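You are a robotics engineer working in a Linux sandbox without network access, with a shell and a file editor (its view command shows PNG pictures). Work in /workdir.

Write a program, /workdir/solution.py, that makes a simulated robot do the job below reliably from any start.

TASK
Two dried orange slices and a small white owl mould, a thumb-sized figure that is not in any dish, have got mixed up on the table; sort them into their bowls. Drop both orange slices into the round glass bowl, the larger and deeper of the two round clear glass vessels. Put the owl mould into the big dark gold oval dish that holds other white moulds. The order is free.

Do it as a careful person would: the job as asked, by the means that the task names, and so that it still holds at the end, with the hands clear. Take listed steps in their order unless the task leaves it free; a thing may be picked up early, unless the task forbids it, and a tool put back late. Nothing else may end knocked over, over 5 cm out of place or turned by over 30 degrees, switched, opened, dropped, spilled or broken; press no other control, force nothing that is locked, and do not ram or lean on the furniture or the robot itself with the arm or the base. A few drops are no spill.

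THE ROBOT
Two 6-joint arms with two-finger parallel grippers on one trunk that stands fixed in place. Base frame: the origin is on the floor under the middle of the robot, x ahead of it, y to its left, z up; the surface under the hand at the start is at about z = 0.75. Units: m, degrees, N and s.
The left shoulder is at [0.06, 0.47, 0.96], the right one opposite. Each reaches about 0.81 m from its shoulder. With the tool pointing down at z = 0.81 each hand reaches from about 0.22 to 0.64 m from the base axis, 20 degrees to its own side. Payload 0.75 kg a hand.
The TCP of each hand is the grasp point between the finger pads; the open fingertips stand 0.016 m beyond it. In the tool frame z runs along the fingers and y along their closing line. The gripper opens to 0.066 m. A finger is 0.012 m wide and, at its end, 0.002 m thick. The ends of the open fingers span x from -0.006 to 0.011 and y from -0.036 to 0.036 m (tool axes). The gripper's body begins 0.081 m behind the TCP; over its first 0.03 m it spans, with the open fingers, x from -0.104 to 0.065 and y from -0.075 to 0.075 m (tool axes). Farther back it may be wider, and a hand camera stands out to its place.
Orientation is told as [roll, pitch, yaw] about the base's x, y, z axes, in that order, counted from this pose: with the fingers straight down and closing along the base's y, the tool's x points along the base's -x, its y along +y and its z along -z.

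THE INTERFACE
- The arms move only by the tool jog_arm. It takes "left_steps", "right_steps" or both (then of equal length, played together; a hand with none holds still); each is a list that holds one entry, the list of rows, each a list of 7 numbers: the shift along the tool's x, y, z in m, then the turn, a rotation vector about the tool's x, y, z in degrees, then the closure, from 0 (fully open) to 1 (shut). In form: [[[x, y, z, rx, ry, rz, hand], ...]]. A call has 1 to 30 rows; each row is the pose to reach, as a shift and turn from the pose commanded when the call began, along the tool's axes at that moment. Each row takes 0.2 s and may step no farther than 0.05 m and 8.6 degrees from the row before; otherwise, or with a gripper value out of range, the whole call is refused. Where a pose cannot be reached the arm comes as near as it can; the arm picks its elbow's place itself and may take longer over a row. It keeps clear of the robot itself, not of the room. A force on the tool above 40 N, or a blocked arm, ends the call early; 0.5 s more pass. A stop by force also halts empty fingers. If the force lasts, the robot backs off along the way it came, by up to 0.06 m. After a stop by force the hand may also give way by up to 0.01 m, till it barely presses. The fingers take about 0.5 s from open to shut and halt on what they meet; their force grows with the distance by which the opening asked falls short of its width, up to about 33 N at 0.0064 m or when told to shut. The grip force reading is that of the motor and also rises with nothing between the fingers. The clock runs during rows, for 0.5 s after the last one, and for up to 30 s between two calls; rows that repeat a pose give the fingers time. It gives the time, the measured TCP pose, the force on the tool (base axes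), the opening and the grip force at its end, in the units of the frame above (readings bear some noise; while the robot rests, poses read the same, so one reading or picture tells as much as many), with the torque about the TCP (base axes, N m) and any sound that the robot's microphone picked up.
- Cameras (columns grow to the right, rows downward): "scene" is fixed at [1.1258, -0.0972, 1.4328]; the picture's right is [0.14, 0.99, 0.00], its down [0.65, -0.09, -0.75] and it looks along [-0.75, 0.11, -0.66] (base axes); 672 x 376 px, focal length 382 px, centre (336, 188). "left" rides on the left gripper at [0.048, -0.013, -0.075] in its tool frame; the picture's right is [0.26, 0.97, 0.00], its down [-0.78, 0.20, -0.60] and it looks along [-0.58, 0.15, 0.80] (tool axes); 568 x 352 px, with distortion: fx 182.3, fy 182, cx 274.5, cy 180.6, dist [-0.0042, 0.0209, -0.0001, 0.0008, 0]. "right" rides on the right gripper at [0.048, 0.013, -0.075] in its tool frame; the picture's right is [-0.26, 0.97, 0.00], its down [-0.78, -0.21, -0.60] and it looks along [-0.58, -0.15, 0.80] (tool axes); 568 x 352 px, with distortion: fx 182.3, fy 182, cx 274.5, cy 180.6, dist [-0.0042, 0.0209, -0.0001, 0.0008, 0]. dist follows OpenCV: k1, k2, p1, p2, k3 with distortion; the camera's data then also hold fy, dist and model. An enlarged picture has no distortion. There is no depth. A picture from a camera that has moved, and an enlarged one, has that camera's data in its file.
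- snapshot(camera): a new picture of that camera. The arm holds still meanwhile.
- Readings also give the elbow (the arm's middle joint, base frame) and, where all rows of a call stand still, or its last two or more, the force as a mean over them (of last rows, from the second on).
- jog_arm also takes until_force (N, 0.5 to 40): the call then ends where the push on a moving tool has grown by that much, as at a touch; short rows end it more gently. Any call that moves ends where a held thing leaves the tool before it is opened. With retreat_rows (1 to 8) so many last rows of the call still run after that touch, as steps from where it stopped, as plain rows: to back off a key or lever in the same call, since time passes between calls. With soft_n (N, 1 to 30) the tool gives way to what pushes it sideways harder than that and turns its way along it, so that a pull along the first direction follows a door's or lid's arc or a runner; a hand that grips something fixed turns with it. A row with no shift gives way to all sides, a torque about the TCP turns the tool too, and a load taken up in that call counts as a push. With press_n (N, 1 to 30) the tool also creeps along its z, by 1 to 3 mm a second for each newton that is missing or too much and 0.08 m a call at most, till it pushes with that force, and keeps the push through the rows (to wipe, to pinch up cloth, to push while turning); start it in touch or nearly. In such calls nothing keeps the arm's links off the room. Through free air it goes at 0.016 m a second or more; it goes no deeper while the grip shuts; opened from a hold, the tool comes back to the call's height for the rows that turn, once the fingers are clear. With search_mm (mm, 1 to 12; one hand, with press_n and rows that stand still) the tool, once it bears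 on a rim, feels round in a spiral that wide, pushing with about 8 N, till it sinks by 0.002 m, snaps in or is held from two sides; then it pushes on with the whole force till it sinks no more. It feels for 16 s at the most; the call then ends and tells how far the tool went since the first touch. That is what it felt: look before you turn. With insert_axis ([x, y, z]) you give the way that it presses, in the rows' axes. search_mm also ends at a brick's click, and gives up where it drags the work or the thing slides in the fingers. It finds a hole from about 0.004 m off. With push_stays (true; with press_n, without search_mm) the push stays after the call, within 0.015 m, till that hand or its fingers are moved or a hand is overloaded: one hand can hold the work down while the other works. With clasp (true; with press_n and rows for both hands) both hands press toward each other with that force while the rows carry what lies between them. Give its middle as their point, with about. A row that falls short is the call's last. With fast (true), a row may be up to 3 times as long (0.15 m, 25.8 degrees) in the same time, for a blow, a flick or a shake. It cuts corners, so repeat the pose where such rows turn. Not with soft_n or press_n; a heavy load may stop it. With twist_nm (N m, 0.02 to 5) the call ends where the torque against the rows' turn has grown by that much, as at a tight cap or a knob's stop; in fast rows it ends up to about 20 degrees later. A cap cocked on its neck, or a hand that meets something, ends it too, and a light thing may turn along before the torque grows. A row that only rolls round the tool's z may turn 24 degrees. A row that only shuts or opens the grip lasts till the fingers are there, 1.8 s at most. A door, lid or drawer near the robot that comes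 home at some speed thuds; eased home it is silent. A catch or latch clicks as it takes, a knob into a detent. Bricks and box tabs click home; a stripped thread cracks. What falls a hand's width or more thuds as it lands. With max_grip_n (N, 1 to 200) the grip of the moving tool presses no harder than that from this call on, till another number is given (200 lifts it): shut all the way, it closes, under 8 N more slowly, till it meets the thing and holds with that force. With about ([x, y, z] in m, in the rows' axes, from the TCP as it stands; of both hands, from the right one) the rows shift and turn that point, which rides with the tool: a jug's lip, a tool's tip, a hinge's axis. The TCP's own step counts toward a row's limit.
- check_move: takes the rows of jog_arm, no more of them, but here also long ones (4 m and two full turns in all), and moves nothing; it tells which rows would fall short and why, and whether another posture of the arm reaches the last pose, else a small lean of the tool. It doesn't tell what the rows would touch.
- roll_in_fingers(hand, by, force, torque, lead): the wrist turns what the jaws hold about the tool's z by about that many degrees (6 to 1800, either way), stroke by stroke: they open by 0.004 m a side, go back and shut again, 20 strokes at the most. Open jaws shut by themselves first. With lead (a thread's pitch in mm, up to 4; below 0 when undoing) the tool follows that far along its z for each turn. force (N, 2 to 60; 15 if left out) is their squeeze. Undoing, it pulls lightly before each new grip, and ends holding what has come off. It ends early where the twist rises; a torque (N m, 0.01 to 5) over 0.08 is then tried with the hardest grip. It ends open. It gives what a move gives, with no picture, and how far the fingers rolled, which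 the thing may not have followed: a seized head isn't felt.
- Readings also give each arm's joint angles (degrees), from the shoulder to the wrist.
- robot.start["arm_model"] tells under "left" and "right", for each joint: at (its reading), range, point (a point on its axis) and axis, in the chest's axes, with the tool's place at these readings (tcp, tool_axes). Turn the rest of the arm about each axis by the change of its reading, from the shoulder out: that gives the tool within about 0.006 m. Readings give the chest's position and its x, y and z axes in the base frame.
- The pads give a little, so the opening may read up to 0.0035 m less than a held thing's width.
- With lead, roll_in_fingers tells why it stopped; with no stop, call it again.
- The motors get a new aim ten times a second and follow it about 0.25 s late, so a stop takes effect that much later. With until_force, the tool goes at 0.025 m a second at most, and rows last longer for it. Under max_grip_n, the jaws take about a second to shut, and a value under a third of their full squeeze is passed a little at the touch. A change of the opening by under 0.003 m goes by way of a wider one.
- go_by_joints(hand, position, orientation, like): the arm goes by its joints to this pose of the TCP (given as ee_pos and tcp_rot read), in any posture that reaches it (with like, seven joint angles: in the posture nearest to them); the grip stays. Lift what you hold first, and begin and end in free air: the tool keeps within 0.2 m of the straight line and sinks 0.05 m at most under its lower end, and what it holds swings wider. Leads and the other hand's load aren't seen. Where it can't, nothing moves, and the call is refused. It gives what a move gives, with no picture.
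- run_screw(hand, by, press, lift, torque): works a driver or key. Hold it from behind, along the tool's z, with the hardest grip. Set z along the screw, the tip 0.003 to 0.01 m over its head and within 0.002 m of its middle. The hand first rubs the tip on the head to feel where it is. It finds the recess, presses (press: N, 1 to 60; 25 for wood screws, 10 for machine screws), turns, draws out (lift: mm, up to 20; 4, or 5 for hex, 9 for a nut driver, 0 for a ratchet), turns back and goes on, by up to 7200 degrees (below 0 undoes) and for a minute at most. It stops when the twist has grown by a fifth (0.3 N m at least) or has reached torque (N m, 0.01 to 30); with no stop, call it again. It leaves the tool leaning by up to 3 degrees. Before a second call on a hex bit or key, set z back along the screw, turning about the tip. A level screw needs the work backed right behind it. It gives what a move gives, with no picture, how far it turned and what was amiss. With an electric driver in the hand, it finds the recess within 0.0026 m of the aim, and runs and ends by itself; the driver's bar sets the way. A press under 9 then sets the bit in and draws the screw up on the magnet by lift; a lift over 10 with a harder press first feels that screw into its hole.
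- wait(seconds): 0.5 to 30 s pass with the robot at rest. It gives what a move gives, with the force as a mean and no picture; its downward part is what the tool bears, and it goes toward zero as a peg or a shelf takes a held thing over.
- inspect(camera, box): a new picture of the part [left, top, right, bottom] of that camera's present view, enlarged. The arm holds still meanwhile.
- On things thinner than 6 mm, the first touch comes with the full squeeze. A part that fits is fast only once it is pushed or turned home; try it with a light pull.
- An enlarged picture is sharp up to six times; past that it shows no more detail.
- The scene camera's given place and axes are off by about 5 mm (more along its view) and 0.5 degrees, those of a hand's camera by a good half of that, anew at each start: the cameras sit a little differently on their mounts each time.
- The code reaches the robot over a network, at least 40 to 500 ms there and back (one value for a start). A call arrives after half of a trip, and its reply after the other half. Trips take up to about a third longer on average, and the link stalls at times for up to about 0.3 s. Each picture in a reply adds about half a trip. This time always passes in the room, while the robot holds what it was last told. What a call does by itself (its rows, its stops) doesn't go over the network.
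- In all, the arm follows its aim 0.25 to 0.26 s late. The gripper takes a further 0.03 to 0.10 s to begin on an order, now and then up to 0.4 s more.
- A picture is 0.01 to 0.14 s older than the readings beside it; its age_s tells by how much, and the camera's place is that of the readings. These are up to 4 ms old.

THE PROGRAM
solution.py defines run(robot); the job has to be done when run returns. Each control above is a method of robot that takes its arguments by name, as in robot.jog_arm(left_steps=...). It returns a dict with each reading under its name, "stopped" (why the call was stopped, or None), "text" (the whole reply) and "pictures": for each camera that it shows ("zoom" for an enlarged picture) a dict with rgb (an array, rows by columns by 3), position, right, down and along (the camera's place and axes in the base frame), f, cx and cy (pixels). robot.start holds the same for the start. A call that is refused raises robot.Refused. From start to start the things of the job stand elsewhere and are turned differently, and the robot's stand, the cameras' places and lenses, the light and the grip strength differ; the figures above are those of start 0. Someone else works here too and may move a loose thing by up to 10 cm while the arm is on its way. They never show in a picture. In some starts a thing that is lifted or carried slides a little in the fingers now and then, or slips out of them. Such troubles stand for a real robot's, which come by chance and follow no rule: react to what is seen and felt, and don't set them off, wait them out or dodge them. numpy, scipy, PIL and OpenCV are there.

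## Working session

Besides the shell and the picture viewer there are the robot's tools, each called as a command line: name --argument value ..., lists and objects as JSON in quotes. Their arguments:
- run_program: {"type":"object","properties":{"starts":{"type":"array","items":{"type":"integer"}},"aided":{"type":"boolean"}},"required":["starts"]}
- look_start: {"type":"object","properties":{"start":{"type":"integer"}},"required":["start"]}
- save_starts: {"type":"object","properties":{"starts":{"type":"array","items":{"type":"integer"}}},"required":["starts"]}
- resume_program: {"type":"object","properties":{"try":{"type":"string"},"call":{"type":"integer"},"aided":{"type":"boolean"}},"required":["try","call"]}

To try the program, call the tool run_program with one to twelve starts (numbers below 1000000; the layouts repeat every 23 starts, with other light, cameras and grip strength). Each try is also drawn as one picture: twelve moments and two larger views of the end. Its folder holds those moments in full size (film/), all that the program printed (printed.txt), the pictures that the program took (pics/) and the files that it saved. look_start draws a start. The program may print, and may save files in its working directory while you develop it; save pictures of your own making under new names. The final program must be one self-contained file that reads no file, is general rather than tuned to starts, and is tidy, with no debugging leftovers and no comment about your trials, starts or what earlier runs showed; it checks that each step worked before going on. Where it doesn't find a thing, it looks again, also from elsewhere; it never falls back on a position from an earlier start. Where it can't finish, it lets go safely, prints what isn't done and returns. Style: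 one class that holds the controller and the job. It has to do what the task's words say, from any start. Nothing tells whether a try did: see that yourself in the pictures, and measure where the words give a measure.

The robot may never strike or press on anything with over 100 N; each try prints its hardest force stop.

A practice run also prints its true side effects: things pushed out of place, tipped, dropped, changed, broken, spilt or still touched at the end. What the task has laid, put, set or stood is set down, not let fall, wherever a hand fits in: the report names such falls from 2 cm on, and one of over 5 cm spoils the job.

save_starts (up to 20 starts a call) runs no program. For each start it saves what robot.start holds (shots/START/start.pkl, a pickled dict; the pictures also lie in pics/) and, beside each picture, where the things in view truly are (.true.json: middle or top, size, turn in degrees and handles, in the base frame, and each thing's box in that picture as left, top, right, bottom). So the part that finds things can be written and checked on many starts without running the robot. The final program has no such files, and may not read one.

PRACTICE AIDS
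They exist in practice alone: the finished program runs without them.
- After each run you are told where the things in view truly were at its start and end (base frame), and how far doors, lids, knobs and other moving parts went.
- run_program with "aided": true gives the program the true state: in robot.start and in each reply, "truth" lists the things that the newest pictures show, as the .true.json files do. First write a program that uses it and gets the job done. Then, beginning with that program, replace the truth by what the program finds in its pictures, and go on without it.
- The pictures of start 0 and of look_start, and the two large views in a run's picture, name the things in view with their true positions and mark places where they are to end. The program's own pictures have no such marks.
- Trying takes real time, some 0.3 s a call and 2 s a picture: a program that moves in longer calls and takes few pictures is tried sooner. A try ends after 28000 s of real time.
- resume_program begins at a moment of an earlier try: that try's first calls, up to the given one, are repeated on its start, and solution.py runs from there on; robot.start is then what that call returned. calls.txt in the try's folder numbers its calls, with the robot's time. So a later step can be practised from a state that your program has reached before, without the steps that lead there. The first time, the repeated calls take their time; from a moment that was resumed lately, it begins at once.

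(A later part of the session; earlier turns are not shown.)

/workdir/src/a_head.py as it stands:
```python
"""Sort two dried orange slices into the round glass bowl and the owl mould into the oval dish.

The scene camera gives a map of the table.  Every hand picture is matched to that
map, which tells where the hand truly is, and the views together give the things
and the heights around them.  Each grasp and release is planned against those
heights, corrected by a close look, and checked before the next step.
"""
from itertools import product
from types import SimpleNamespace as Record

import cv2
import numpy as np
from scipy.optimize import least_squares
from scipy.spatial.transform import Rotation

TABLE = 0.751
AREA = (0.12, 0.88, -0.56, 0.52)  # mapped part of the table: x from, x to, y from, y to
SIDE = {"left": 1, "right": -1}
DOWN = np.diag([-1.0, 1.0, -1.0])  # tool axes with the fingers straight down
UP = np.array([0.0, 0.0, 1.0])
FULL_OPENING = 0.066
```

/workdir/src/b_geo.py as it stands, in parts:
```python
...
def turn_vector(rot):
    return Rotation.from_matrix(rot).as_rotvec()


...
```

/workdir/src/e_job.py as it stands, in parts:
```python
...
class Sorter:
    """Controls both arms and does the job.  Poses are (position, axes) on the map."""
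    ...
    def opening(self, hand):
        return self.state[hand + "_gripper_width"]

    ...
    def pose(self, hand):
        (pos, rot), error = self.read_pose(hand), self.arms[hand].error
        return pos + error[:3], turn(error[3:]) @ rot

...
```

```bash
cd /workdir && cat src/e_job.py
```

```text
# ---------------------------------------------------------------- the controller and the job

WORK = (0.17, 0.80, -0.45, 0.45)  # where things are looked for
OBSTACLES = ("candle", "cup", "bottle", "square glass", "tealight glass")
OWLS = ("owl", "lying owl")
LEANS = (-10, 0, 6, 12, 18, 24, 30, 35)
FAR_BOX, NEAR_BOX = (132, 0, 416, 176), (62, 0, 488, 264)  # parts of a hand's picture
GRASPS = {  # opening before the grasp, range of the held width, squeeze
    "slice": Record(opening=0.056, widths=(0.030, 0.044), force=12),
    "owl": Record(opening=0.054, widths=(0.022, 0.036), force=15),
    "lying owl": Record(opening=0.054, widths=(0.022, 0.036), force=15),
}
RIM, DISH_DEPTH = 0.072, 0.003


class Setback(Exception):
    """A step did not work; the things have to be looked at anew."""


class Sorter:
    """Controls both arms and does the job.  Poses are (position, axes) on the map."""

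    def __init__(self, robot):
        self.robot, self.state = robot, robot.start
        self.arms = {hand: make_arm(robot.start, hand) for hand in SIDE}
        self.scene = self.chart = self.litter = self.room = None
        self.known, self.loose = {}, []
        self.slices_dropped, self.owl_set_down = 0, False

    # ------------------------------------------------------------ readings

    def joints(self, hand):
        return np.radians(self.state[hand + "_joint angles"])[JOINTS]

    def opening(self, hand):
        return self.state[hand + "_gripper_width"]

    def read_pose(self, hand):
        rot = Rotation.from_euler("xyz", self.state[hand + "_tcp_rot"], degrees=True).as_matrix()
        return np.array(self.state[hand + "_ee_pos"]), rot @ DOWN

    def pose(self, hand):
        (pos, rot), error = self.read_pose(hand), self.arms[hand].error
        return pos + error[:3], turn(error[3:]) @ rot

    # ------------------------------------------------------------ moving

    def send(self, hand, aims, **options):
        """Command these joint angles one after the other, as rows of tool steps."""
        arm, steps = self.arms[hand], []
        for before, aim in zip([arm.aim] + aims, aims):
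            (pos, rot, _), (next_pos, next_rot, _) = forward(arm, before), forward(arm, aim)
            size = max(np.linalg.norm(next_pos - pos) / 0.04, np.linalg.norm(turn_vector(rot.T @ next_rot)) / 0.11)
            steps += list(np.linspace(before, aim, int(size) + 2)[1:])
        for first in range(0, len(steps), 22):
            pos, rot, _ = forward(arm, arm.aim)
            rows = []
            for arm.aim in steps[first:first + 22]:
                next_pos, next_rot, _ = forward(arm, arm.aim)
                rows.append(np.r_[(next_pos - pos) @ rot, np.degrees(turn_vector(rot.T @ next_rot)), arm.closure].tolist())
            self.state = self.robot.jog_arm(**{hand + "_steps": [rows]}, **options)
            if self.state["stopped"]:
                arm.aim = self.joints(hand) + PLAY.mean(0)
                raise Setback(f"the {hand} arm was stopped: {self.state['stopped']}")

    def glide(self, hand, poses, pace=0.03, learn=True):
        """Go through these poses in straight lines, leading each joint by its play."""
        arm = self.arms[hand]
        angles = passed = self.joints(hand)
        here, aim, aims = forward(arm, angles)[:2], arm.aim, []
        moved, rising = np.zeros(6, bool), np.zeros(6, int)
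        for pos, rot in poses:
            rot = turn(-arm.error[3:]) @ rot
            goal = within_reach(arm, pos - arm.error[:3], rot), rot
            size = max(np.linalg.norm(goal[0] - here[0]), np.linalg.norm(turn_vector(rot @ here[1].T)) / 4)
            for share in np.linspace(0, 1, int(1.4 * size / pace) + 2)[1:]:
                angles = inverse(arm, *between(here, goal, share * share * (3 - 2 * share)), angles)
                moves = np.abs(angles - passed) > 0.001
                moved, rising = moved | moves, np.where(moves, angles > passed, rising)
                aim, passed = np.where(moves, (angles + arm.lead[rising, range(6)], angles), (aim, passed))
                aims.append(aim)
            here = goal
        self.send(hand, aims + [aim] * 2)
        if learn:
            lead = np.clip(aim - self.joints(hand), *(PLAY[rising, range(6)] + [[-0.025], [0.025]]))
            arm.lead[rising[moved], moved.nonzero()[0]] = lead[moved]

    def settle(self, hand, pos, rot, tolerance=0.002):
        """Go straight to a pose and correct what the hand then lacks sideways."""
        for _ in range(4):
            self.glide(hand, [(pos, rot)], pace=0.015)
            miss = self.pose(hand)[0] - pos
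            if np.hypot(*miss[:2]) < tolerance and abs(miss[2]) < 2 * tolerance:
                return
        if np.linalg.norm(miss) > 4 * tolerance:
            raise Setback(f"the {hand} hand does not get to its place")

    def touch_down(self, hand, pos, rot, above):
        """From this far above a pose, sink until the hand stays behind its aim; give the level reached."""
        self.settle(hand, pos + above * UP, rot)
        for level in np.arange(self.pose(hand)[0][2] - 0.003, pos[2] - 0.022, -0.0025):
            self.glide(hand, [(np.append(pos[:2], level), rot)], learn=False)
            reached = self.pose(hand)[0][2]
            if reached - level > 0.004:
                self.glide(hand, [(np.append(pos[:2], reached - 0.0015), rot)], learn=False)
                return reached
        raise Setback("nothing was felt under the hand")

    def travel(self, hand, pos, rot):
        """Rise, cross over and come down, on the way that is lowest and passes over the fewest things."""
        arm, start, goal = self.arms[hand], self.pose(hand), (pos, rot)
        points = np.concatenate([hand_points(self.opening(hand))] + ([arm.load.points] if arm.load else []))
        middle, half_turned = between(start, goal, 0.5)
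        outward = (middle - arm.shoulder) * [1, 1, 0]
        if half_turned[:, 0] @ outward > 0.5 * np.linalg.norm(outward):
            half_turned = turn(np.pi * UP) @ half_turned
        ways = []
        for detour in (0, 0.12, -0.12, 0.25, -0.25, 0.4, -0.4):
            via = middle + detour * np.cross(UP, pos - start[0]), half_turned
            if detour and (via[0][0] < min(start[0][0], pos[0]) or stretch(arm, *via) > REACH):
                continue
            way = [between(*ends, share) for ends in ((start, via), (via, goal)) for share in np.linspace(0, 1, 12)]
            hull = np.array([place + points @ axes.T for place, axes in way])
            lifts = (np.maximum(look_up(self.room[..., -1], ROOM, hull), TABLE + 0.02) - hull[..., 2]).max(1)
            level = max([place[2] + lift for (place, _), lift in zip(way, lifts) if lift > 0], default=TABLE)
            over = np.mean([look_up(self.room[..., -1], ROOM, place) > 0 for place, _ in way]) if arm.load else 0
            ways.append((level + 0.03 * abs(detour) + 0.15 * over, level, via))
        _, level, via = min(ways, key=lambda way: way[0])
        poses = [(np.append(place[:2], max(place[2], level)), axes) for place, axes in (start, via, goal)]
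        self.glide(hand, poses + [goal], pace=0.025 if arm.load else 0.04)

    def grip(self, hand, opening, force=200):
        arm = self.arms[hand]
        arm.closure = 1 - opening / FULL_OPENING
        self.send(hand, [arm.aim] * 3, max_grip_n=force)

    def tuck(self, hand, aside=False):
        """Put the hand where it is out of the cameras' way, or out of the other hand's."""
        arm, side = self.arms[hand], SIDE[hand]
        pos, rot = (((0.27, 0.52 * side, 1.08), tool_axes(0, 0)) if aside
                    else ((0.14, 0.25 * side, 1.06), tool_axes(-60 * side, 0)))
        if arm.aim is not None:
            if np.linalg.norm(self.read_pose(hand)[0] - pos) < 0.04:
                return
            self.travel(hand, np.array(pos), rot)
        angles = Rotation.from_matrix(rot @ DOWN).as_euler("xyz", degrees=True)
        self.state = self.robot.go_by_joints(hand=hand, position=list(pos), orientation=angles.tolist())
        arm.aim, arm.lead = inverse(arm, np.array(pos), rot, self.joints(hand)), PLAY.copy()

    # ------------------------------------------------------------ looking

    def picture(self, camera, box):
        return make_view(self.robot.inspect(camera=camera, box=[int(edge) for edge in box])["pictures"]["zoom"])

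    def look_scene(self, area, zoom):
        """The scene camera's view of an area, joined from enlarged parts."""
        whole = make_view(self.robot.start["pictures"]["scene"])
        size = np.array(whole.mask.shape[::-1])
        pixels = np.clip(project(whole, [[x, y, z] for x in area[:2] for y in area[2:] for z in (TABLE, TABLE + 0.04)]),
                         0, size)
        part = size / zoom
        low = np.minimum(pixels.min(0), size - part)
        high = np.maximum(pixels.max(0) - part, low)
        corners = product(*(np.linspace(a, b, int(np.ceil((b - a) / step)) + 1) for a, b, step in zip(low, high, part - 2)))
        view = join_tiles([self.picture("scene", [*corner, *(corner + part)]) for corner in corners])
        return altered(view, pos=self.scene.pos, rot=self.scene.rot) if self.scene else view

    def hand_picture(self, hand, box):
        """The hand's view as the readings place it, without the fingers and what they hold."""
        view, (pos, rot), load = self.picture(hand, box), self.read_pose(hand), self.arms[hand].load
        for part in finger_corners(self.opening(hand)) + ([load.points] if load else []):
            hide(view, pos + part @ rot.T, 0.04)
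        return view

    def place_view(self, hand, view, tcp, doubt):
        """Match a hand's view to the map, and take from that how far the hand is from its readings."""
        arm = self.arms[hand]
        guess = shifted(view, arm.error, tcp)
        for wider in sorted({doubt, 0.015}):
            fitted = register(guess, tcp + arm.error[:3], self.chart, wider)
            if fitted:
                arm.error = np.r_[arm.error[:3] + fitted.change[:3], turn_vector(fitted.rot @ view.rot.T)]
                return fitted
        return guess

    def look(self, hand, doubt):
        return self.place_view(hand, self.hand_picture(hand, NEAR_BOX), self.read_pose(hand)[0], doubt)

    def look_around(self, middle):
        """Pictures from above by both hands, each as (hand, view as read, TCP as read)."""
        pictures = []
        for hand, side in SIDE.items():
            for ahead, aside, heading in ((0.18, 0.16, -25), (0.03, -0.04, -35), (0.0, 0.17, -15)):
                for lean in range(5, 45, 5):
                    rot = tool_axes(heading * side, lean)
                    sight, camera = rot @ [-0.19, 0, 0.98], rot @ [0.048, -0.013 * side, -0.075]
                    pos = on_plane(np.array([middle + ahead, aside * side, TABLE]), sight, 1.05 + camera[2]) - camera
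                    if stretch(self.arms[hand], pos, rot) < 0.565:
                        break
                self.travel(hand, pos, rot)
                pictures.append((hand, self.hand_picture(hand, FAR_BOX), self.read_pose(hand)[0]))
            self.tuck(hand)
        return pictures

    def draw_room(self, without=None):
        things = [thing for thing in [*self.known.values(), *self.loose] if thing is not without]
        self.room = make_room(np.max([drawn([PLATFORM])] + [drawn(t.body, t.xy, t.yaw) for t in things], 0))

    def is_loose(self, thing):
        """Whether this is a clear sighting of a thing that stands free, outside the vessels."""
        return is_sure(thing) and not any(lies_in(thing.xy, other.body[0] * 0.85, other) for other in self.known.values())

    def find_vessel(self, views, kind):
        """The bowl or the dish: near where it was, else anywhere, else in the hands' views one by one."""
        searches = [(views[0], around(self.known[kind].xy, 0.02))] if kind in self.known else []
        for view, area in searches + [(view, WORK) for view in views]:
            for thing in filter(is_sure, find([view], kind, area, 1)):
                if kind == "dish":
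                    thing.body = thing.body + mould_tiers(views[0], thing)
                self.known[kind] = thing
                return
        self.known.pop(kind, None)

    def find_loose(self, views):
        slices = [thing for thing in find(views, "slice", WORK, 4) if self.is_loose(thing)]
        for kind in OWLS:
            owls = [thing for thing in find(views, kind, WORK, 4) if self.is_loose(thing)]
            if owls or self.owl_set_down:
                break
        self.loose = owls[:1] + slices[:2]

    def take_stock(self, thorough):
        """Find the things of the job with the scene camera; if thorough, everything, with the hands' too."""
        for hand in SIDE:
            self.tuck(hand)
        views = [self.look_scene(WORK, 3)]
        if thorough:
            views = self.survey(views[0])
        for kind in ("dish", "bowl"):
            self.find_vessel(views, kind)
        self.find_loose(views)
        self.draw_room()

    def survey(self, scene):
        """Add the hands' views to the scene camera's, correct the map by them, and find the obstacles."""
        self.known["candle"] = find([scene], "candle", WORK, 1)[0]
        self.draw_room()
        slices = [thing.xy[0] for thing in find([scene], "slice", WORK, 2) if is_sure(thing)]
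        pictures = self.look_around(np.clip(np.mean(slices), 0.27, 0.42) if slices else 0.35)
        if self.scene is None:
            chart = make_chart(scene)
            sightings = [(hand, view, tcp, register(view, tcp, chart, 0.015)) for hand, view, tcp in pictures]
            self.scene = scene = adjust_scene(scene, [sighting for sighting in sightings if sighting[3]])
            self.chart = make_chart(scene)
        views = [scene] + [self.place_view(*picture, 0.015) for picture in pictures]
        for kind in OBSTACLES:
            self.known[kind] = find(views if kind != "candle" else views[:1], kind, (0.17, 0.77, *WORK[2:]), 1)[0]
        self.known = {kind: thing for kind, thing in self.known.items() if is_sure(thing) or kind == "candle"}
        self.litter = litter_map(views)
        return views

    def spot(self, hand, thing, reach, doubt):
        """Look with the hand for a thing, up to this far from where it was; give how far off it is."""
        view = self.look(hand, doubt)
        for area in (around(thing.xy, 0.012), around(thing.xy, reach)):
            found = [match for kind in (OWLS if thing.kind in OWLS else [thing.kind]) for match in find([view], kind, area)]
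            found = [match for match in distinct(found, 0.03) if (is_sure if thing.kind == "bowl" else self.is_loose)(match)]
            if found:
                match = min(found, key=lambda match: distance(match, thing))
                shift = distance(match, thing) + (match.kind != thing.kind)
                vars(thing).update(vars(match))
                return shift
        raise Setback(f"the {thing.kind} is no longer where it was")

    # ------------------------------------------------------------ planning

    @staticmethod
    def grasp_places(kind, places, rot, floor=TABLE):
        """Where the TCP is when it holds a thing that rests at one of these places."""
        places = np.c_[np.reshape(places, (-1, 2)), np.full(np.size(places) // 2, floor)]
        if kind != "slice":
            return places + (0.027 if kind == "owl" else 0.021) * UP
        return places - rot @ [0.006 * rot[2, 0] * -1, 0, 0.016] * [1, 1, 0] + (0.006 * abs(rot[2, 0]) - 0.016 * rot[2, 2]) * UP

    def stance_at(self, hand, thing, places, leans, floor=TABLE, headings=None):
        """The best stance for taking this thing from one of these places, or for leaving it there."""
        points, tips = hand_points(GRASPS[thing.kind].opening), np.array([[0, -0.03, 0.016], [0, 0.03, 0.016]])

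        def littered(spots, rot):
            return look_up(self.litter, ROOM, spots[:, None] + tips @ rot.T).sum(1) * (floor == TABLE)

        return best_stance(self.arms[hand], self.room, lambda rot: self.grasp_places(thing.kind, places, rot, floor),
                           points, leans, headings, littered)

    def plan_drop(self, hand):
        rim = self.known["bowl"].xy
        return best_stance(self.arms[hand], self.room, lambda rot: self.grasp_places("slice", rim, rot, TABLE + RIM + 0.004),
                           hand_points(0.046)[72:], LEANS[1:])

    def free_places(self, places, count):
        """Those of the places that have the most room around them."""
        gaps = cv2.distanceTransform((self.room[..., 2] == 0).astype(np.uint8), cv2.DIST_L2, 5) * ROOM.step
        gaps = np.minimum(look_up(gaps, ROOM, places), 0.05)
        best = np.argsort(-gaps)[:count]
        return places[best[gaps[best] > 0.022]]

    def plan_dish(self, hand, thing, lean):
        dish = self.known["dish"]
        places = [xy for xy in lattice(np.arange(-0.1, 0.11, 0.008))[:, :2] + dish.xy if lies_in(xy, DISH_FLOOR, dish)]
        return self.stance_at(hand, thing, self.free_places(np.array(places), 24), [lean], TABLE + DISH_DEPTH)

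    def plan_relay(self, hand, thing, lean):
        """A clear place on the table, toward the thing's vessel, that the other hand reaches with ease."""
        other = next(arm for name, arm in self.arms.items() if name != hand)
        toward = self.known["bowl" if thing.kind == "slice" else "dish"].xy - thing.xy
        places = np.array([thing.xy + share * toward + [ahead, 0] for share in np.linspace(0.1, 0.9, 17)
                           for ahead in np.linspace(0, 0.1, 6)])
        litter = cv2.dilate(self.litter, disc(0.025))
        near = np.linalg.norm(places[:, None] - [other.shoulder[:2], self.arms[hand].shoulder[:2]], axis=2).max(1) < 0.61
        return self.stance_at(hand, thing, self.free_places(places[near & (look_up(litter, ROOM, places) < 0.9)], 24), [lean])

    def plan(self, thing):
        """The hand, the grasp and the end of the way for a thing: its vessel, or the other hand's reach."""
        self.draw_room(without=thing)
        headings = np.degrees(thing.yaw) + np.array([-8, 0, 8, 172, 180, 188]) if thing.kind == "lying owl" else None
        plans = []
        for hand in SIDE:
            drop = self.plan_drop(hand) if thing.kind == "slice" else None
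            for lean in LEANS:
                grasp = self.stance_at(hand, thing, thing.xy, [lean], headings=headings)
                if np.isfinite(grasp.cost):
                    end = drop or self.plan_dish(hand, thing, lean)
                    plans.append(Record(hand=hand, grasp=grasp, end=end, relay=False, cost=grasp.cost + end.cost))
        if min([plan.cost for plan in plans], default=0) > 8:
            for plan in list(plans):
                end = self.plan_relay(plan.hand, thing, plan.grasp.lean)
                plans.append(altered(plan, end=end, relay=True, cost=plan.grasp.cost + end.cost + 5))
        plans = [plan for plan in plans if np.isfinite(plan.cost)]
        if not plans:
            raise Setback(f"no hand can take the {thing.kind} to its place")
        return min(plans, key=lambda plan: plan.cost)

    # ------------------------------------------------------------ the steps

    def approach(self, thing):
        """Hover over a thing with open fingers, following it if it has been moved; give the plan."""
        for _ in range(5):
            plan = self.plan(thing)
            hand, pos, rot = plan.hand, plan.grasp.pos, plan.grasp.rot
            other = next(name for name in SIDE if name != hand)
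            self.tuck(other, aside=np.linalg.norm(thing.xy - [0.14, 0.25 * SIDE[other]]) < 0.3)
            self.arms[hand].closure = 1 - GRASPS[thing.kind].opening / FULL_OPENING
            self.draw_room()
            self.travel(hand, pos - 0.14 * rot[:, 2], rot)
            if self.spot(hand, thing, 0.12, 0.008) > 0.007:
                continue
            hover = 0.045 if thing.kind == "slice" else 0.06
            self.travel(hand, self.grasp_places(thing.kind, thing.xy, rot)[0] + hover * UP, rot)
            if self.spot(hand, thing, 0.12, 0.003) < 0.007:
                return plan
        raise Setback(f"the {thing.kind} does not stay in its place")

    def pick(self, thing, hand, rot):
        arm, grasp = self.arms[hand], GRASPS[thing.kind]
        pos = self.grasp_places(thing.kind, thing.xy, rot)[0]
        if thing.kind == "slice":
            self.settle(hand, pos + 0.028 * UP, rot)
            self.settle(hand, pos + 0.014 * UP, rot)
            if self.spot(hand, thing, 0.012, 0.003) > 0.008:
                raise Setback("the slice has been moved")
            pos = self.grasp_places(thing.kind, thing.xy, rot)[0]
            if self.touch_down(hand, pos, rot, 0.008) > pos[2] + 0.008:
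                raise Setback("the fingers stand on something")
        else:
            for above in (0.048, 0.022, 0.0):
                self.settle(hand, pos + above * UP, rot)
        self.grip(hand, 0.0, grasp.force)
        pos, rot = self.pose(hand)
        body = np.concatenate([tier * [1, 1, top] for tier in thing.body for top in (0, 1)])
        arm.load = Record(thing=thing, points=(placed(body, thing.xy, thing.yaw) - pos) @ rot)
        self.loose.remove(thing)
        self.draw_room()
        self.check_hold(hand)
        self.glide(hand, [(pos + 0.025 * UP, rot)], pace=0.01)
        self.check_hold(hand)

    def check_hold(self, hand):
        thing = self.arms[hand].load.thing
        low, high = GRASPS[thing.kind].widths
        if not low < self.opening(hand) < high:
            raise Setback(f"the {thing.kind} is not between the fingers")

    def let_go(self, hand):
        """Open a little and draw the hand straight up."""
        self.grip(hand, min(self.opening(hand) + 0.014, FULL_OPENING))
        self.arms[hand].load = None
        pos, rot = self.pose(hand)
        self.glide(hand, [(pos + 0.07 * UP, rot)], pace=0.015)

    def set_down(self, hand, stance):
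        self.settle(hand, stance.pos + 0.035 * UP, stance.rot, 0.003)
        self.check_hold(hand)
        self.touch_down(hand, stance.pos, stance.rot, 0.018)
        self.check_hold(hand)
        self.let_go(hand)

    def drop_into_bowl(self, hand):
        bowl = self.known["bowl"]
        for _ in range(5):
            self.draw_room()
            stance = self.plan_drop(hand)
            if not np.isfinite(stance.cost):
                raise Setback("the bowl is out of this hand's reach")
            rot = stance.rot
            self.travel(hand, stance.pos - 0.08 * rot[:, 2], rot)
            self.check_hold(hand)
            if self.spot(hand, bowl, 0.12, 0.008) > 0.012:
                continue
            self.settle(hand, self.grasp_places("slice", bowl.xy, rot, TABLE + RIM + 0.035)[0], rot, 0.003)
            if self.spot(hand, bowl, 0.12, 0.003) > 0.008:
                continue
            for above in (0.018, 0.004):
                self.settle(hand, self.grasp_places("slice", bowl.xy, rot, TABLE + RIM + above)[0], rot)
            self.check_hold(hand)
            self.let_go(hand)
            self.slices_dropped += 1
            return
        raise Setback("the bowl does not stay in its place")

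    def put_into_dish(self, hand, plan):
        stance, dish = plan.end, self.known["dish"]
        self.travel(hand, stance.pos + 0.06 * UP, stance.rot)
        self.check_hold(hand)
        self.look(hand, 0.008)
        self.set_down(hand, stance)
        self.owl_set_down = True

    def sort(self, thing):
        plan = self.approach(thing)
        self.pick(thing, plan.hand, plan.grasp.rot)
        if plan.relay:
            self.travel(plan.hand, plan.end.pos + 0.045 * UP, plan.end.rot)
            self.look(plan.hand, 0.008)
            self.set_down(plan.hand, plan.end)
        elif thing.kind == "slice":
            self.drop_into_bowl(plan.hand)
        else:
            self.put_into_dish(plan.hand, plan)

    def recover(self):
        for hand, arm in self.arms.items():
            if arm.load or self.pose(hand)[0][2] < 0.9:
                self.let_go(hand)

    def run(self):
        thorough = True
        for _ in range(9):
            self.take_stock(thorough)
            if not self.loose:
                break
            try:
                self.sort(self.loose[0])
                thorough = False
            except Setback as setback:
                print("Trying again:", setback)
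                self.recover()
                thorough = False
        for hand in SIDE:
            self.tuck(hand)


def run(robot):
    Sorter(robot).run()
```

```bash
cd /workdir && ls . dev runs | head -100; cat dev/load.py; cat dev/truth.py; cat dev/mont.py; cat dev/crop.py
```

```text
.:
dev
pics
runs
shots
solution.py
src
start0

dev:
a.png
acc_left.png
acc_right.png
b.png
cache_0.pkl
cache_1.pkl
cache_10.pkl
cache_11.pkl
cache_2.pkl
cache_3.pkl
cache_4.pkl
cache_5.pkl
cache_6.pkl
cache_7.pkl
cache_8.pkl
cache_9.pkl
crop.py
crop2.py
ctl.py
ev.py
fit.py
geo.py
kin.py
lib0.py
load.py
m1.png
m2.png
mont.py
plans.py
show.py
show2.py
t1.py
t2.py
t3.py
t4.py
t5.py
t6.py
truth.py

runs:
003_start0
004_start0
004_start13
004_start3
005_start0
006_start0
006_start1
006_start8
007_start0
007_start1
007_start10
007_start11
007_start2
007_start3
007_start4
007_start5
007_start6
007_start7
007_start8
007_start9
import sys,pickle,time,os,glob; sys.path.insert(0,'/workdir/dev')
for f in sorted(glob.glob('/workdir/src/[a-d]_*.py')): exec(compile(open(f).read(),f,'exec'))
from truth import *
from mont import mont
np.set_printoptions(precision=3,suppress=True,linewidth=200)
def prep(s,force=False):
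    fn=f'/workdir/dev/cache_{s}.pkl'
    if os.path.exists(fn) and not force: return pickle.load(open(fn,'rb'))
    L=pickle.load(open(f'/workdir/runs/007_start{s}/log.pkl','rb'))
    scene=join_tiles([make_view(e['pic']) for e in L if e['tag']=='tile'])
    chart=make_chart(scene); S=[]
    for e in L:
        if e['tag']!='view': continue
        h=e['cam'];st=e['state']; v=make_view(e['pic'])
        p=np.array(st[h+'_ee_pos']);R=Rotation.from_euler('xyz',st[h+'_tcp_rot'],degrees=True).as_matrix()@DOWN
        for f in finger_corners(0.066): hide(v,p+f@R.T,0.04)
        r=register(v,p,chart,0.015)
        if r is None: print(s,'fail'); continue
        S.append((h,v,p,r))
    sc2=adjust_scene(scene,S); chart=make_chart(sc2)
    V=[]
    for h,v,p,r in S:
        r2=register(v,p,chart,0.015); V.append(r2)
        print(s,h,len(r.rays),len(r2.rays),(r.change[:3]*1000).round(1),np.degrees(r.change[3:]).round(1),'->',(r2.change[:3]*1000).round(1),np.degrees(r2.change[3:]).round(1))
    print(s,'scene',(sc2.pos-scene.pos)*1000,np.degrees(turn_vector(sc2.rot@scene.rot.T)))
    pickle.dump([sc2]+V,open(fn,'wb'))
    return [sc2]+V
def grid_around(xy,reach,step): return make_grid(around(xy,reach),step)
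import json,numpy as np,os
def truth(s):
    T={}
    for k in (s%23,s%23+23):
        if not os.path.exists(f'/workdir/shots/{k}'): continue
        for c in ['scene','left','right']:
            for t in json.load(open(f'/workdir/shots/{k}/pics/000_{c}.true.json'))['things']:
                T.setdefault((t['name'],tuple(np.round(t['centre'],2))),t)
    return list(T.values())
def named(s,n): return [t for t in truth(s) if t['name']==n]
import sys,pickle,numpy as np,cv2
def mont(ims,cols):
    h,w=ims[0].shape[:2]
    rows=(len(ims)+cols-1)//cols
    M=np.zeros((rows*h,cols*w,3),np.uint8)
    for i,im in enumerate(ims): M[i//cols*h:i//cols*h+h,i%cols*w:i%cols*w+w]=im
    return M
if __name__=='__main__':
    cam=sys.argv[1]; ss=list(map(int,sys.argv[3:]))
    ims=[]
    for s in ss:
        im=pickle.load(open(f'shots/{s}/start.pkl','rb'))['pictures'][cam]['rgb'][:,:,::-1].copy()
        cv2.putText(im,str(s),(5,20),0,0.7,(0,255,0),2); ims.append(im)
    cv2.imwrite(sys.argv[2],mont(ims,3))
exec(open('/workdir/dev/load.py').read())
name=sys.argv[1]; half=float(sys.argv[2]); ims=[]
for s in map(int,sys.argv[3:]):
    V=prep(s); c=np.array(named(s,name)[0]['centre']); k=0
    for v in V:
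        u=project(v,c); H,W=v.mask.shape
        if not(10<u[0]<W-10 and 10<u[1]<H-10) or not v.mask[int(u[1]),int(u[0])]: continue
        r=half*v.lens[0,0]/((c-v.pos)@v.rot)[2]; N=240; sc=N/(2*r)
        M=np.array([[sc,0,N/2-sc*u[0]],[0,sc,N/2-sc*u[1]]])
        im=cv2.warpAffine(v.rgb[:,:,::-1],M,(N,N),flags=cv2.INTER_CUBIC); cv2.putText(im,str(s),(3,14),0,0.5,(0,255,0),1); ims.append(im); k+=1
        if k==3: break
cv2.imwrite('dev/a.png',mont(ims[:32],8))
```

View /workdir/start0/pics/000_scene.png

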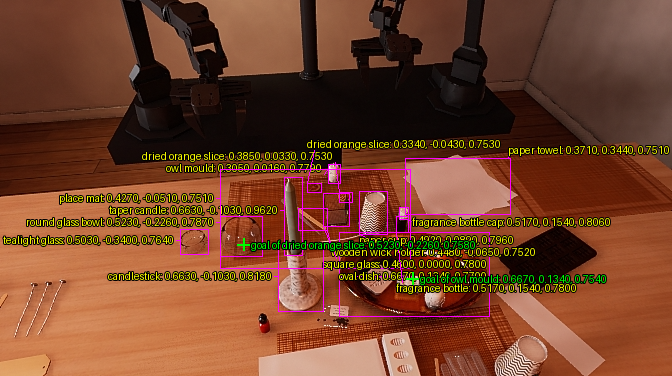

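```bash
cd /workdir && cat > dev/tail.py <<'EOF'


# ================================================================ development logging
import pickle as _pk, time as _tm, traceback as _tb
np.set_printoptions(precision=1, suppress=True, linewidth=200)
_LOG = open("dev_log.txt", "w"); _VIEWS = []; _CALLS = [0]; _ME = []


def _p(*a):
    t = _ME[0].state["time_s"] if _ME else 0
    print(f"[{_CALLS[0]:3d} {t:6.1f}]", *a, file=_LOG, flush=True)


def _mm(x):
    return np.asarray(x) * 1000


class _Rob:
    def __init__(self, robot):
        self._r = robot; self.start = robot.start; self.Refused = robot.Refused

    def __getattr__(self, name):
        f = getattr(self._r, name)

        def g(**k):
            _CALLS[0] += 1
            return f(**k)
        return g


def _wrap(name, before=None, after=None):
    old = getattr(Sorter, name)

    def new(self, *a, **k):
        if before: before(self, *a, **k)
        t = _tm.process_time()
        try:
            r = old(self, *a, **k)
        except Exception as e:
            _p("  !!", name, repr(e)); raise
        if after: after(self, r, _tm.process_time() - t, *a, **k)
        return r
    setattr(Sorter, name, new)


def _th(t):
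    return f"{t.kind}({t.xy[0]*1000:.0f},{t.xy[1]*1000:.0f} y{np.degrees(t.yaw):.0f} s{t.score:.2f})"


def _st(s):
    return f"pos{_mm(s.pos)} lean{s.lean} gap{s.gap*1000:.0f} cost{s.cost:.1f} head{np.degrees(np.arctan2(-s.rot[1,0],-s.rot[0,0])):.0f}" if np.isfinite(s.cost) else "none"


def _miss(self, hand, pos, rot):
    p, r = self.pose(hand)
    return f"miss{_mm(p - pos)} rot{np.degrees(turn_vector(r @ rot.T))} F{np.array(self.state[hand + '_ft_force'])} w{self.opening(hand)*1000:.1f}"


def _keep(self, r, dt, hand, view, tcp, doubt):
    e = self.arms[hand].error
    _VIEWS.append(dict(call=_CALLS[0], hand=hand, view=r, pose=self.pose(hand), opening=self.opening(hand)))
    _p("  view", len(_VIEWS) - 1, hand, "n", len(getattr(r, "rays", [])), "err", _mm(e[:3]), np.degrees(e[3:]), f"cpu{dt:.1f}")


_wrap("place_view", after=_keep)
_wrap("look_scene", after=lambda s, r, dt, *a: _VIEWS.append(dict(call=_CALLS[0], hand="scene", view=r)))
_wrap("take_stock", after=lambda s, r, dt, *a, **k: _p("STOCK", a, f"cpu{dt:.1f}", *map(_th, s.loose), "|", *map(_th, s.known.values())))
_wrap("plan", after=lambda s, r, dt, t: _p("PLAN", _th(t), r.hand, "relay" * r.relay, _st(r.grasp), "->", _st(r.end), f"cpu{dt:.1f}"))
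_wrap("spot", after=lambda s, r, dt, h, t, *a, **k: _p("  spot", _th(t), f"shift{r*1000:.1f} cpu{dt:.1f}"))
_wrap("settle", after=lambda s, r, dt, h, p, rot, *a: _p("  settle", _mm(p), _miss(s, h, p, rot)))
_wrap("travel", after=lambda s, r, dt, h, p, rot: _p(" travel", h, _mm(p), _miss(s, h, p, rot), f"cpu{dt:.1f}"))
_wrap("touch_down", after=lambda s, r, dt, h, p, rot, *a, **k: _p("  touch", _mm(p), f"reached{(r-p[2])*1000:.1f}", _miss(s, h, p, rot)))
_wrap("grip", after=lambda s, r, dt, h, o, *a, **k: _p("  grip", o, f"w{s.opening(h)*1000:.1f} f{s.state[h+'_gripper_force']}"))
_wrap("check_hold", after=lambda s, r, dt, h: _p(f"  hold w{s.opening(h)*1000:.1f} f{s.state[h+'_gripper_force']}"))


def run(robot):
    sorter = Sorter(_Rob(robot)); _ME.append(sorter)
    try:
        sorter.run()
    except Exception:
        _p(_tb.format_exc()); print(_tb.format_exc()[-400:])
    _p("END")
    _pk.dump(_VIEWS, open("views.pkl", "wb"))
EOF
cat > dev/build.sh <<'EOF'
#!/bin/bash
cd /workdir
cat src/a_head.py src/b_geo.py src/c_find.py src/d_room.py src/e_job.py > solution.py
if [ "$1" != "final" ]; then cat dev/tail.py >> solution.py; fi
python3 -c "import ast;ast.parse(open('/workdir/solution.py').read())"
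EOF
chmod +x dev/build.sh; dev/build.sh; wc solution.py
```

```text
 1111  6354 54327 solution.py
```

run_program --starts '[0]'

```text
start 0: the program ran to its end; ended at 242 s after 146 calls; force stops 0; side effects: orange slice broken; orange slice broken; picture: runs/008_start0/film.png
truly, at the start (base frame, m): owl mould middle [0.305, 0.016, 0.779], turned -7.0 degrees; oval dish middle [0.667, 0.134, 0.77], turned -100.0 degrees; dried orange slice middle [0.385, 0.033, 0.753], turned -4.0 degrees; round glass bowl middle [0.523, -0.226, 0.787], turned 76.0 degrees; dried orange slice middle [0.334, -0.043, 0.753], turned 176.0 degrees; tealight glass middle [0.503, -0.34, 0.764], turned -90.0 degrees; taper candle middle [0.663, -0.103, 0.962], turned -90.0 degrees; pipette middle [0.444, -0.088, 0.758], turned 33.0 degrees; paper cup middle [0.492, 0.089, 0.796], turned 108.0 degrees; fragrance bottle cap middle [0.517, 0.154, 0.806], turned -98.0 degrees; wooden wick holder middle [0.448, -0.065, 0.752], turned 38.0 degrees; place mat middle [0.427, -0.051, 0.751], turned -90.0 degrees; square glass middle [0.46, 0.0, 0.78], turned -93.0 degrees; fragrance bottle middle [0.517, 0.154, 0.78], turned -98.0 degrees; candlestick middle [0.663, -0.103, 0.818], turned -60.0 degrees; paper towel middle [0.371, 0.344, 0.751], its own corners [[0.262, 0.233, 0.754], [0.478, 0.231, 0.753], [0.48, 0.456, 0.757], [0.264, 0.458, 0.754]], 100% lying open
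truly, at the end (base frame, m): owl mould middle [0.638, 0.176, 0.779], turned 44.0 degrees; oval dish middle [0.667, 0.134, 0.77], turned -100.0 degrees; dried orange slice middle [0.381, 0.038, 0.753], turned -2.0 degrees; round glass bowl middle [0.513, -0.22, 0.787], turned 76.0 degrees; dried orange slice middle [0.341, -0.042, 0.753], turned 173.0 degrees; paper towel middle [0.371, 0.344, 0.751], its own corners [[0.262, 0.233, 0.754], [0.478, 0.231, 0.753], [0.48, 0.456, 0.757], [0.264, 0.458, 0.754]], 100% lying open; paper towel middle [0.381, 0.355, 0.75], its own corners [[0.321, 0.212, 0.75], [0.527, 0.302, 0.75], [0.441, 0.499, 0.752], [0.235, 0.409, 0.748]], 100% lying open; pipette middle [0.438, -0.081, 0.758], turned 33.0 degrees
Trying again: the slice is not between the fingers
Trying again: the slice is not between the fingers
Trying again: the slice is not between the fingers
```

```bash
cd /workdir && cat runs/008_start0/dev_log.txt; ls runs/008_start0 runs/008_start0/pics | head -80
```

```text
[  9   10.6]  travel left [ 480.   205.4 1050. ] miss[0.3 0.3 0.7] rot[0.1 0.  0.3] F[-19.9  11.5 -11.1] w66.2 cpu0.0
[ 11   14.3]  travel left [ 314.6   33.2 1050. ] miss[-1.9 -0.7 -2.1] rot[-0.1 -0.  -0.2] F[-9.7 19.3 -9.3] w66.2 cpu0.1
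[ 13   17.3]  travel left [ 320.2  195.9 1050. ] miss[-1.   0.7  1.2] rot[ 0.2  0.1 -0.2] F[ 12.  -13.8   4.8] w66.2 cpu0.0
[ 15   21.4]  travel left [ 140.  250. 1060.] miss[0.2 0.6 2.5] rot[-0.7 -0.3 -0. ] F[  6.  -11.8   5.6] w66.2 cpu0.0
[ 17   26.8]  travel right [ 480.  -205.4 1050. ] miss[ 0.9 -0.6 -0.5] rot[-0.2  0.1 -0.2] F[-17.4 -10.6 -10.9] w66.0 cpu0.0
[ 19   30.4]  travel right [ 314.6  -33.2 1050. ] miss[-0.6  0.7 -0.1] rot[0.1 0.1 0.2] F[ -4.9 -13.3  -5. ] w66.0 cpu0.0
[ 21   33.5]  travel right [ 320.2 -195.9 1050. ] miss[-1.5 -1.8  1.4] rot[ 0.1 -0.2 -0.2] F[10.4 12.3  3.7] w66.0 cpu0.0
[ 23   37.5]  travel right [ 140. -250. 1060.] miss[-0.1 -0.4  3.4] rot[ 0.6 -0.5  0.3] F[ 5.  11.2  5.4] w66.0 cpu0.0
[ 24   38.4]   view 1 left n 38 err [ 0.5 -7.3 -6.5] [ 0.  -1.8 -0.6] cpu0.3
[ 24   38.4]   view 2 left n 46 err [-1.6 -4.3 -2.3] [-1.5 -1.4 -0.7] cpu0.3
[ 24   38.4]   view 3 left n 123 err [-0.9 -6.4 -4.1] [-0.9 -1.9 -0.7] cpu0.3
[ 24   38.4]   view 4 right n 91 err [ 1.   2.5 -3.6] [-1.3 -1.2  2.3] cpu0.4
[ 24   38.4]   view 5 right n 45 err [-1.9  1.3 -4.8] [-0.4 -2.5  2.1] cpu0.4
[ 24   38.4]   view 6 right n 104 err [ 1.9  4.2 -3.9] [-1.1 -1.4  2.8] cpu0.4
[ 24   38.4] STOCK (True,) cpu31.3 owl(306,16 y0 s0.87) slice(386,32 y0 s0.85) slice(334,-44 y0 s0.61) | candle(661,-104 y0 s0.56) cup(491,87 y0 s0.77) bottle(517,151 y0 s0.67) square glass(458,0 y-2 s0.45) tealight glass(501,-336 y0 s0.71) dish(664,132 y80 s0.73) bowl(522,-224 y0 s0.33)
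[ 24   38.4] PLAN owl(306,16 y0 s0.87) left  pos[306.  16. 778.] lean24 gap22 cost0.9 head-77 -> pos[635.5 176.  781. ] lean24 gap9 cost3.2 head-26 cpu0.7
[ 25   71.8]  travel left [292.7  71.4 905.9] miss[ 1.3 -1.9  2.8] rot[-0.2 -0.2 -0.1] F[-8.5 11.5  1.5] w54.0 cpu0.1
[ 26   71.8]   view 7 left n 0 err [-0.9 -6.4 -4.1] [-0.9 -1.9 -0.7] cpu0.3
[ 26   71.8]   spot owl(304,20 y0 s0.58) shift4.0 cpu0.4
[ 27   74.7]  travel left [304.   19.5 838. ] miss[-3.5  2.8 -3.4] rot[ 0.4  0.1 -0.3] F[-4.2  7.5  4.1] w54.0 cpu0.0
[ 28   74.7]   view 8 left n 56 err [-0.2 -6.1  0.2] [-1.2 -1.5 -0.5] cpu0.2
[ 28   74.7]   spot owl(306,17 y0 s0.68) shift3.6 cpu0.3
[ 32   80.3]   settle [306.   16.5 826. ] miss[ 1.3 -2.2  1.8] rot[-0.4  0.   0.5] F[ 4.1 -9.5 -5. ] w54.0
[ 33   81.9]   settle [306.   16.5 800. ] miss[-0.2  1.3 -0.8] rot[ 0.2  0.1 -0.1] F[ 2.1 -3.8  5.6] w54.0
[ 34   83.3]   settle [306.   16.5 778. ] miss[ 0.2  1.  -1.2] rot[ 0.1 -0.  -0.2] F[-0.2 -0.9  5. ] w54.0
[ 35   85.8]   grip 0.0 w29.0 f16.2
[ 35   85.8]   hold w29.0 f16.2
[ 36   87.7]   hold w29.0 f16.1
[ 38   96.5]  travel left [635.5 176.  841. ] miss[ 1.   1.8 -4.1] rot[0.1 0.1 0.3] F[-7.4  3.6  3.2] w29.0 cpu0.1
[ 38   96.5]   hold w29.0 f16.3
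[ 39   96.5]   view 9 left n 0 err [-0.2 -6.1  0.2] [-1.2 -1.5 -0.5] cpu0.3
[ 40   98.5]   settle [635.5 176.  816. ] miss[1.2 0.8 1.7] rot[-0.2 -0.1  0. ] F[ 7.1 -4.1  6.5] w29.0
[ 40   98.5]   hold w29.0 f15.9
[ 41   99.9]   settle [635.5 176.  799. ] miss[ 0.2 -0.3  0.3] rot[-0.2 -0.1 -0.1] F[ 6.5 -2.5  5.9] w29.0
[ 53  115.0]   touch [635.5 176.  781. ] reached-3.7 miss[ 2.5 -1.3 -4. ] rot[-0.7 -0.7  0.4] F[ 26.2 -14.7   7.2] w29.0
[ 53  115.0]   hold w29.0 f15.8
[ 54  116.5]   grip 0.043000000000000003 w43.0 f0.1
[ 57  125.8]  travel left [ 140.  250. 1060.] miss[-0.6  3.8  7.8] rot[-1.8 -0.6  0.3] F[ 1.5 -1.4 -9.5] w43.0 cpu0.1
[ 64  126.7] STOCK (False,) cpu2.0 slice(386,32 y0 s0.64) slice(335,-43 y0 s0.53) | candle(661,-104 y0 s0.56) cup(491,87 y0 s0.77) bottle(517,151 y0 s0.67) square glass(458,0 y-2 s0.45) tealight glass(501,-336 y0 s0.71) dish(665,132 y80 s0.73) bowl(522,-224 y0 s0.33)
[ 64  126.7] PLAN slice(386,32 y0 s0.64) right  pos[382.4  31.3 768.1] lean18 gap16 cost1.3 head12 -> pos[ 522.1 -223.9  843. ] lean0 gap22 cost0.3 head28 cpu0.2
[ 65  134.2]  travel right [340.1  22.3 901.2] miss[ 0.1  0.1 -2.7] rot[-0.   0.3 -0.3] F[ -9.8 -20.3  -2. ] w56.0 cpu0.0
[ 66  134.2]   view 11 right n 66 err [ 0.8  2.3 -0.2] [-0.6 -1.7  2.8] cpu0.2
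[ 66  134.2]   spot slice(386,32 y0 s0.73) shift0.5 cpu0.3
[ 67  136.9]  travel right [382.9  31.3 813.1] miss[ 1.9 -0.6  0.5] rot[-0.  -0.3  0.1] F[-12.3 -20.1   2.4] w56.0 cpu0.0
[ 68  136.9]   view 12 right n 69 err [-0.1  2.8  1. ] [-0.7 -1.7  3. ] cpu0.3
[ 68  136.9]   spot slice(386,32 y0 s0.74) shift0.5 cpu0.3
[ 69  138.8]   settle [382.9  31.8 796.1] miss[-0.3  0.4  1.3] rot[-0.1 -0.1  0.2] F[4.1 5.5 4.8] w56.0
[ 70  140.3]   settle [382.9  31.8 782.1] miss[-0.9  0.2 -1.3] rot[0.  0.1 0.2] F[3.1 4.9 4.2] w56.0
[ 71  140.3]   view 13 right n 37 err [-0.3  3.2  1.3] [-0.8 -1.9  3. ] cpu0.2
[ 71  140.3]   spot slice(386,32 y0 s0.75) shift0.0 cpu0.2
[ 73  143.1]   settle [382.9  31.8 776.1] miss[ 0.6  0.4 -2.5] rot[ 0.4  0.2 -0.1] F[ 3.6  8.5 -5.7] w56.0
[ 78  149.3]   touch [382.9  31.8 768.1] reached0.5 miss[0.  1.2 0.3] rot[ 0.1 -0.1  0.1] F[ 6.1 15.8 12.3] w56.0
[ 79  151.9]   grip 0.0 w33.3 f6.6
[ 79  151.9]   hold w33.3 f6.6
[ 80  153.8]   !! check_hold Setback('the slice is not between the fingers')
[ 81  155.5]   grip 0.042 w41.9 f0.1
[ 83  162.6]  travel right [ 140. -250. 1060.] miss[-0.4 -1.8  7.6] rot[ 2. -1. -0.] F[6.5 9.5 5.1] w41.9 cpu0.1
[ 90  163.5] STOCK (False,) cpu2.5 slice(336,-40 y0 s0.53) | candle(661,-104 y0 s0.56) cup(491,87 y0 s0.77) bottle(517,151 y0 s0.67) square glass(458,0 y-2 s0.45) tealight glass(501,-336 y0 s0.71) dish(664,132 y80 s0.73) bowl(521,-221 y0 s0.34)
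[ 90  163.5] PLAN slice(336,-40 y0 s0.53) right  pos[335.5 -39.5 767. ] lean0 gap22 cost0.3 head57 -> pos[ 521.4 -220.9  843. ] lean0 gap22 cost0.3 head28 cpu0.2
[ 91  171.2]  travel right [335.5 -39.5 907. ] miss[ 0.9 -0.4 -1.5] rot[-0.1 -0.   0.2] F[-11.9 -18.6  -3.4] w56.0 cpu0.1
[ 92  171.2]   view 15 right n 47 err [ 0.6 -2.2 -2.7] [-0.4 -1.6  3.1] cpu0.3
[ 92  171.2]   spot slice(334,-45 y0 s0.50) shift5.6 cpu0.3
[ 93  174.0]  travel right [334.5 -45.  812. ] miss[0.4 0.8 1. ] rot[ 0.1 -0.1  0.2] F[3.1 3.4 6.2] w56.0 cpu0.0
[ 94  174.0]   view 16 right n 65 err [ 0.1 -2.3 -1.2] [-0.2 -1.8  3.3] cpu0.3
[ 94  174.0]   spot slice(334,-45 y0 s0.51) shift0.0 cpu0.3
[ 95  176.0]   settle [334.5 -45.  795. ] miss[-0.3 -0.7 -0.9] rot[-0.3  0.2 -0.2] F[-0.3  1.   5.5] w56.0
[ 96  177.4]   settle [334.5 -45.  781. ] miss[0.7 0.1 0.2] rot[-0.1  0.  -0.3] F[1.4 4.9 5.1] w56.0
[ 97  177.4]   view 17 right n 35 err [-0.4 -0.7 -2.3] [-1.3 -1.8  4.2] cpu0.3
[ 97  177.4]   spot slice(334,-44 y0 s0.48) shift1.1 cpu0.3
[ 99  180.4]   settle [333.5 -44.5 775. ] miss[0.7 1.5 1.9] rot[ 0.2  0.2 -0.1] F[-2.6 -4.2 -8.7] w56.0
[107  190.3]   touch [333.5 -44.5 767. ] reached-2.4 miss[ 0.3  1.7 -1.7] rot[ 0.1 -0.3  0.7] F[-3.4 -3.4  5.7] w55.8
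[108  193.7]   grip 0.0 w29.4 f9.0
[108  193.7]   !! check_hold Setback('the slice is not between the fingers')
[109  195.2]   grip 0.0434 w43.2 f0.2
[111  202.0]  travel right [ 140. -250. 1060.] miss[-0.6 -2.3  3.7] rot[ 1.1 -0.5  0.3] F[ 0.9  0.5 -9.2] w43.5 cpu0.1
[118  202.9] STOCK (False,) cpu1.7 slice(340,-42 y0 s0.54) | candle(661,-104 y0 s0.56) cup(491,87 y0 s0.77) bottle(517,151 y0 s0.67) square glass(458,0 y-2 s0.45) tealight glass(501,-336 y0 s0.71) dish(665,132 y80 s0.73) bowl(518,-220 y0 s0.32)
[118  202.9] PLAN slice(340,-42 y0 s0.54) right  pos[339.5 -42.5 767. ] lean0 gap22 cost0.3 head57 -> pos[ 517.6 -219.8  843. ] lean0 gap22 cost0.3 head29 cpu0.2
[119  209.5]  travel right [339.5 -42.5 907. ] miss[0.4 0.2 0. ] rot[0.  0.1 0.3] F[-11.6 -16.3  -2.4] w56.2 cpu0.0
[120  209.5]   view 19 right n 36 err [ 4.5 -4.8 -2.1] [-0.4 -1.2  3.5] cpu0.3
[120  209.5]   spot slice(342,-49 y0 s0.51) shift7.4 cpu0.3
[120  209.5] PLAN slice(342,-49 y0 s0.51) right  pos[342.  -49.5 767. ] lean0 gap22 cost0.3 head56 -> pos[ 517.6 -219.8  843. ] lean0 gap22 cost0.3 head29 cpu0.2
[121  212.2]  travel right [342.  -49.5 907. ] miss[-1.5 -0.4 -4.7] rot[-0.5  0.2  0.1] F[ 9.3 12.5 -3.2] w56.2 cpu0.0
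[122  212.2]   view 20 right n 43 err [ 4.3 -4.7 -1.6] [-0.4 -1.4  3.5] cpu0.3
[122  212.2]   spot slice(342,-49 y0 s0.51) shift0.0 cpu0.3
[123  215.1]  travel right [342.  -49.5 812. ] miss[-0.4 -1.3 -2.1] rot[-0.4  0.1 -0.1] F[1.6 1.8 5. ] w56.2 cpu0.0
[124  215.1]   view 21 right n 74 err [ 3.6 -4.4 -0.7] [-0.2 -1.6  3.8] cpu0.3
[124  215.1]   spot slice(342,-49 y0 s0.52) shift0.0 cpu0.3
[125  217.0]   settle [342.  -49.5 795. ] miss[-0.1  0.8 -0.5] rot[ 0.1  0.1 -0. ] F[0.9 3.2 4.8] w56.2
[126  218.5]   settle [342.  -49.5 781. ] miss[0.4 0.2 1.6] rot[ 0.2 -0.2 -0. ] F[3.  4.7 5.3] w56.2
[127  218.5]   view 22 right n 40 err [ 3.4 -4.1 -0.3] [-0.2 -1.8  4.2] cpu0.3
[127  218.5]   spot slice(342,-49 y0 s0.53) shift0.0 cpu0.3
[128  220.2]   settle [342.  -49.5 775. ] miss[ 0.5  0.2 -1.7] rot[-0.1 -0.1  0.2] F[-5.6 -6.5  4. ] w56.2
[134  227.6]   touch [342.  -49.5 767. ] reached-0.6 miss[ 0.5  0.4 -0.5] rot[-0.1 -0.2  0.1] F[-11.5 -15.9   6.2] w56.2
[135  230.2]   grip 0.0 w30.7 f7.6
[135  230.2]   hold w30.7 f7.6
[136  232.2]   !! check_hold Setback('the slice is not between the fingers')
[137  233.4]   grip 0.0408 w40.3 f0.1
[139  240.1]  travel right [ 140. -250. 1060.] miss[-0.9 -0.1  7. ] rot[ 1.8 -0.4  0.2] F[4.6 9.9 3.7] w40.3 cpu0.0
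[146  241.0] STOCK (False,) cpu1.9 | candle(661,-104 y0 s0.56) cup(491,87 y0 s0.77) bottle(517,151 y0 s0.67) square glass(458,0 y-2 s0.45) tealight glass(501,-336 y0 s0.71) dish(664,132 y80 s0.72) bowl(512,-218 y0 s0.35)
[146  241.0] END
runs/008_start0:
calls.txt
dev_log.txt
film
film.png
pics
printed.txt
solution.py
views.pkl

runs/008_start0/pics:
000_left.json
000_left.png
000_right.json
000_right.png
000_scene.json
000_scene.png
003_zoom.json
003_zoom.png
004_zoom.json
004_zoom.png
005_zoom.json
005_zoom.png
006_zoom.json
006_zoom.png
007_zoom.json
007_zoom.png
008_zoom.json
008_zoom.png
011_zoom.json
011_zoom.png
013_zoom.json
013_zoom.png
016_zoom.json
016_zoom.png
021_zoom.json
021_zoom.png
023_zoom.json
023_zoom.png
026_zoom.json
026_zoom.png
031_zoom.json
031_zoom.png
033_zoom.json
033_zoom.png
047_zoom.json
047_zoom.png
072_zoom.json
072_zoom.png
073_zoom.json
073_zoom.png
074_zoom.json
074_zoom.png
075_zoom.json
075_zoom.png
076_zoom.json
076_zoom.png
077_zoom.json
077_zoom.png
080_zoom.json
080_zoom.png
082_zoom.json
082_zoom.png
085_zoom.json
085_zoom.png
102_zoom.json
102_zoom.png
103_zoom.json
103_zoom.png
104_zoom.json
104_zoom.png
105_zoom.json
105_zoom.png
106_zoom.json
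106_zoom.png
107_zoom.json
107_zoom.png
110_zoom.json
110_zoom.png
112_zoom.json
```

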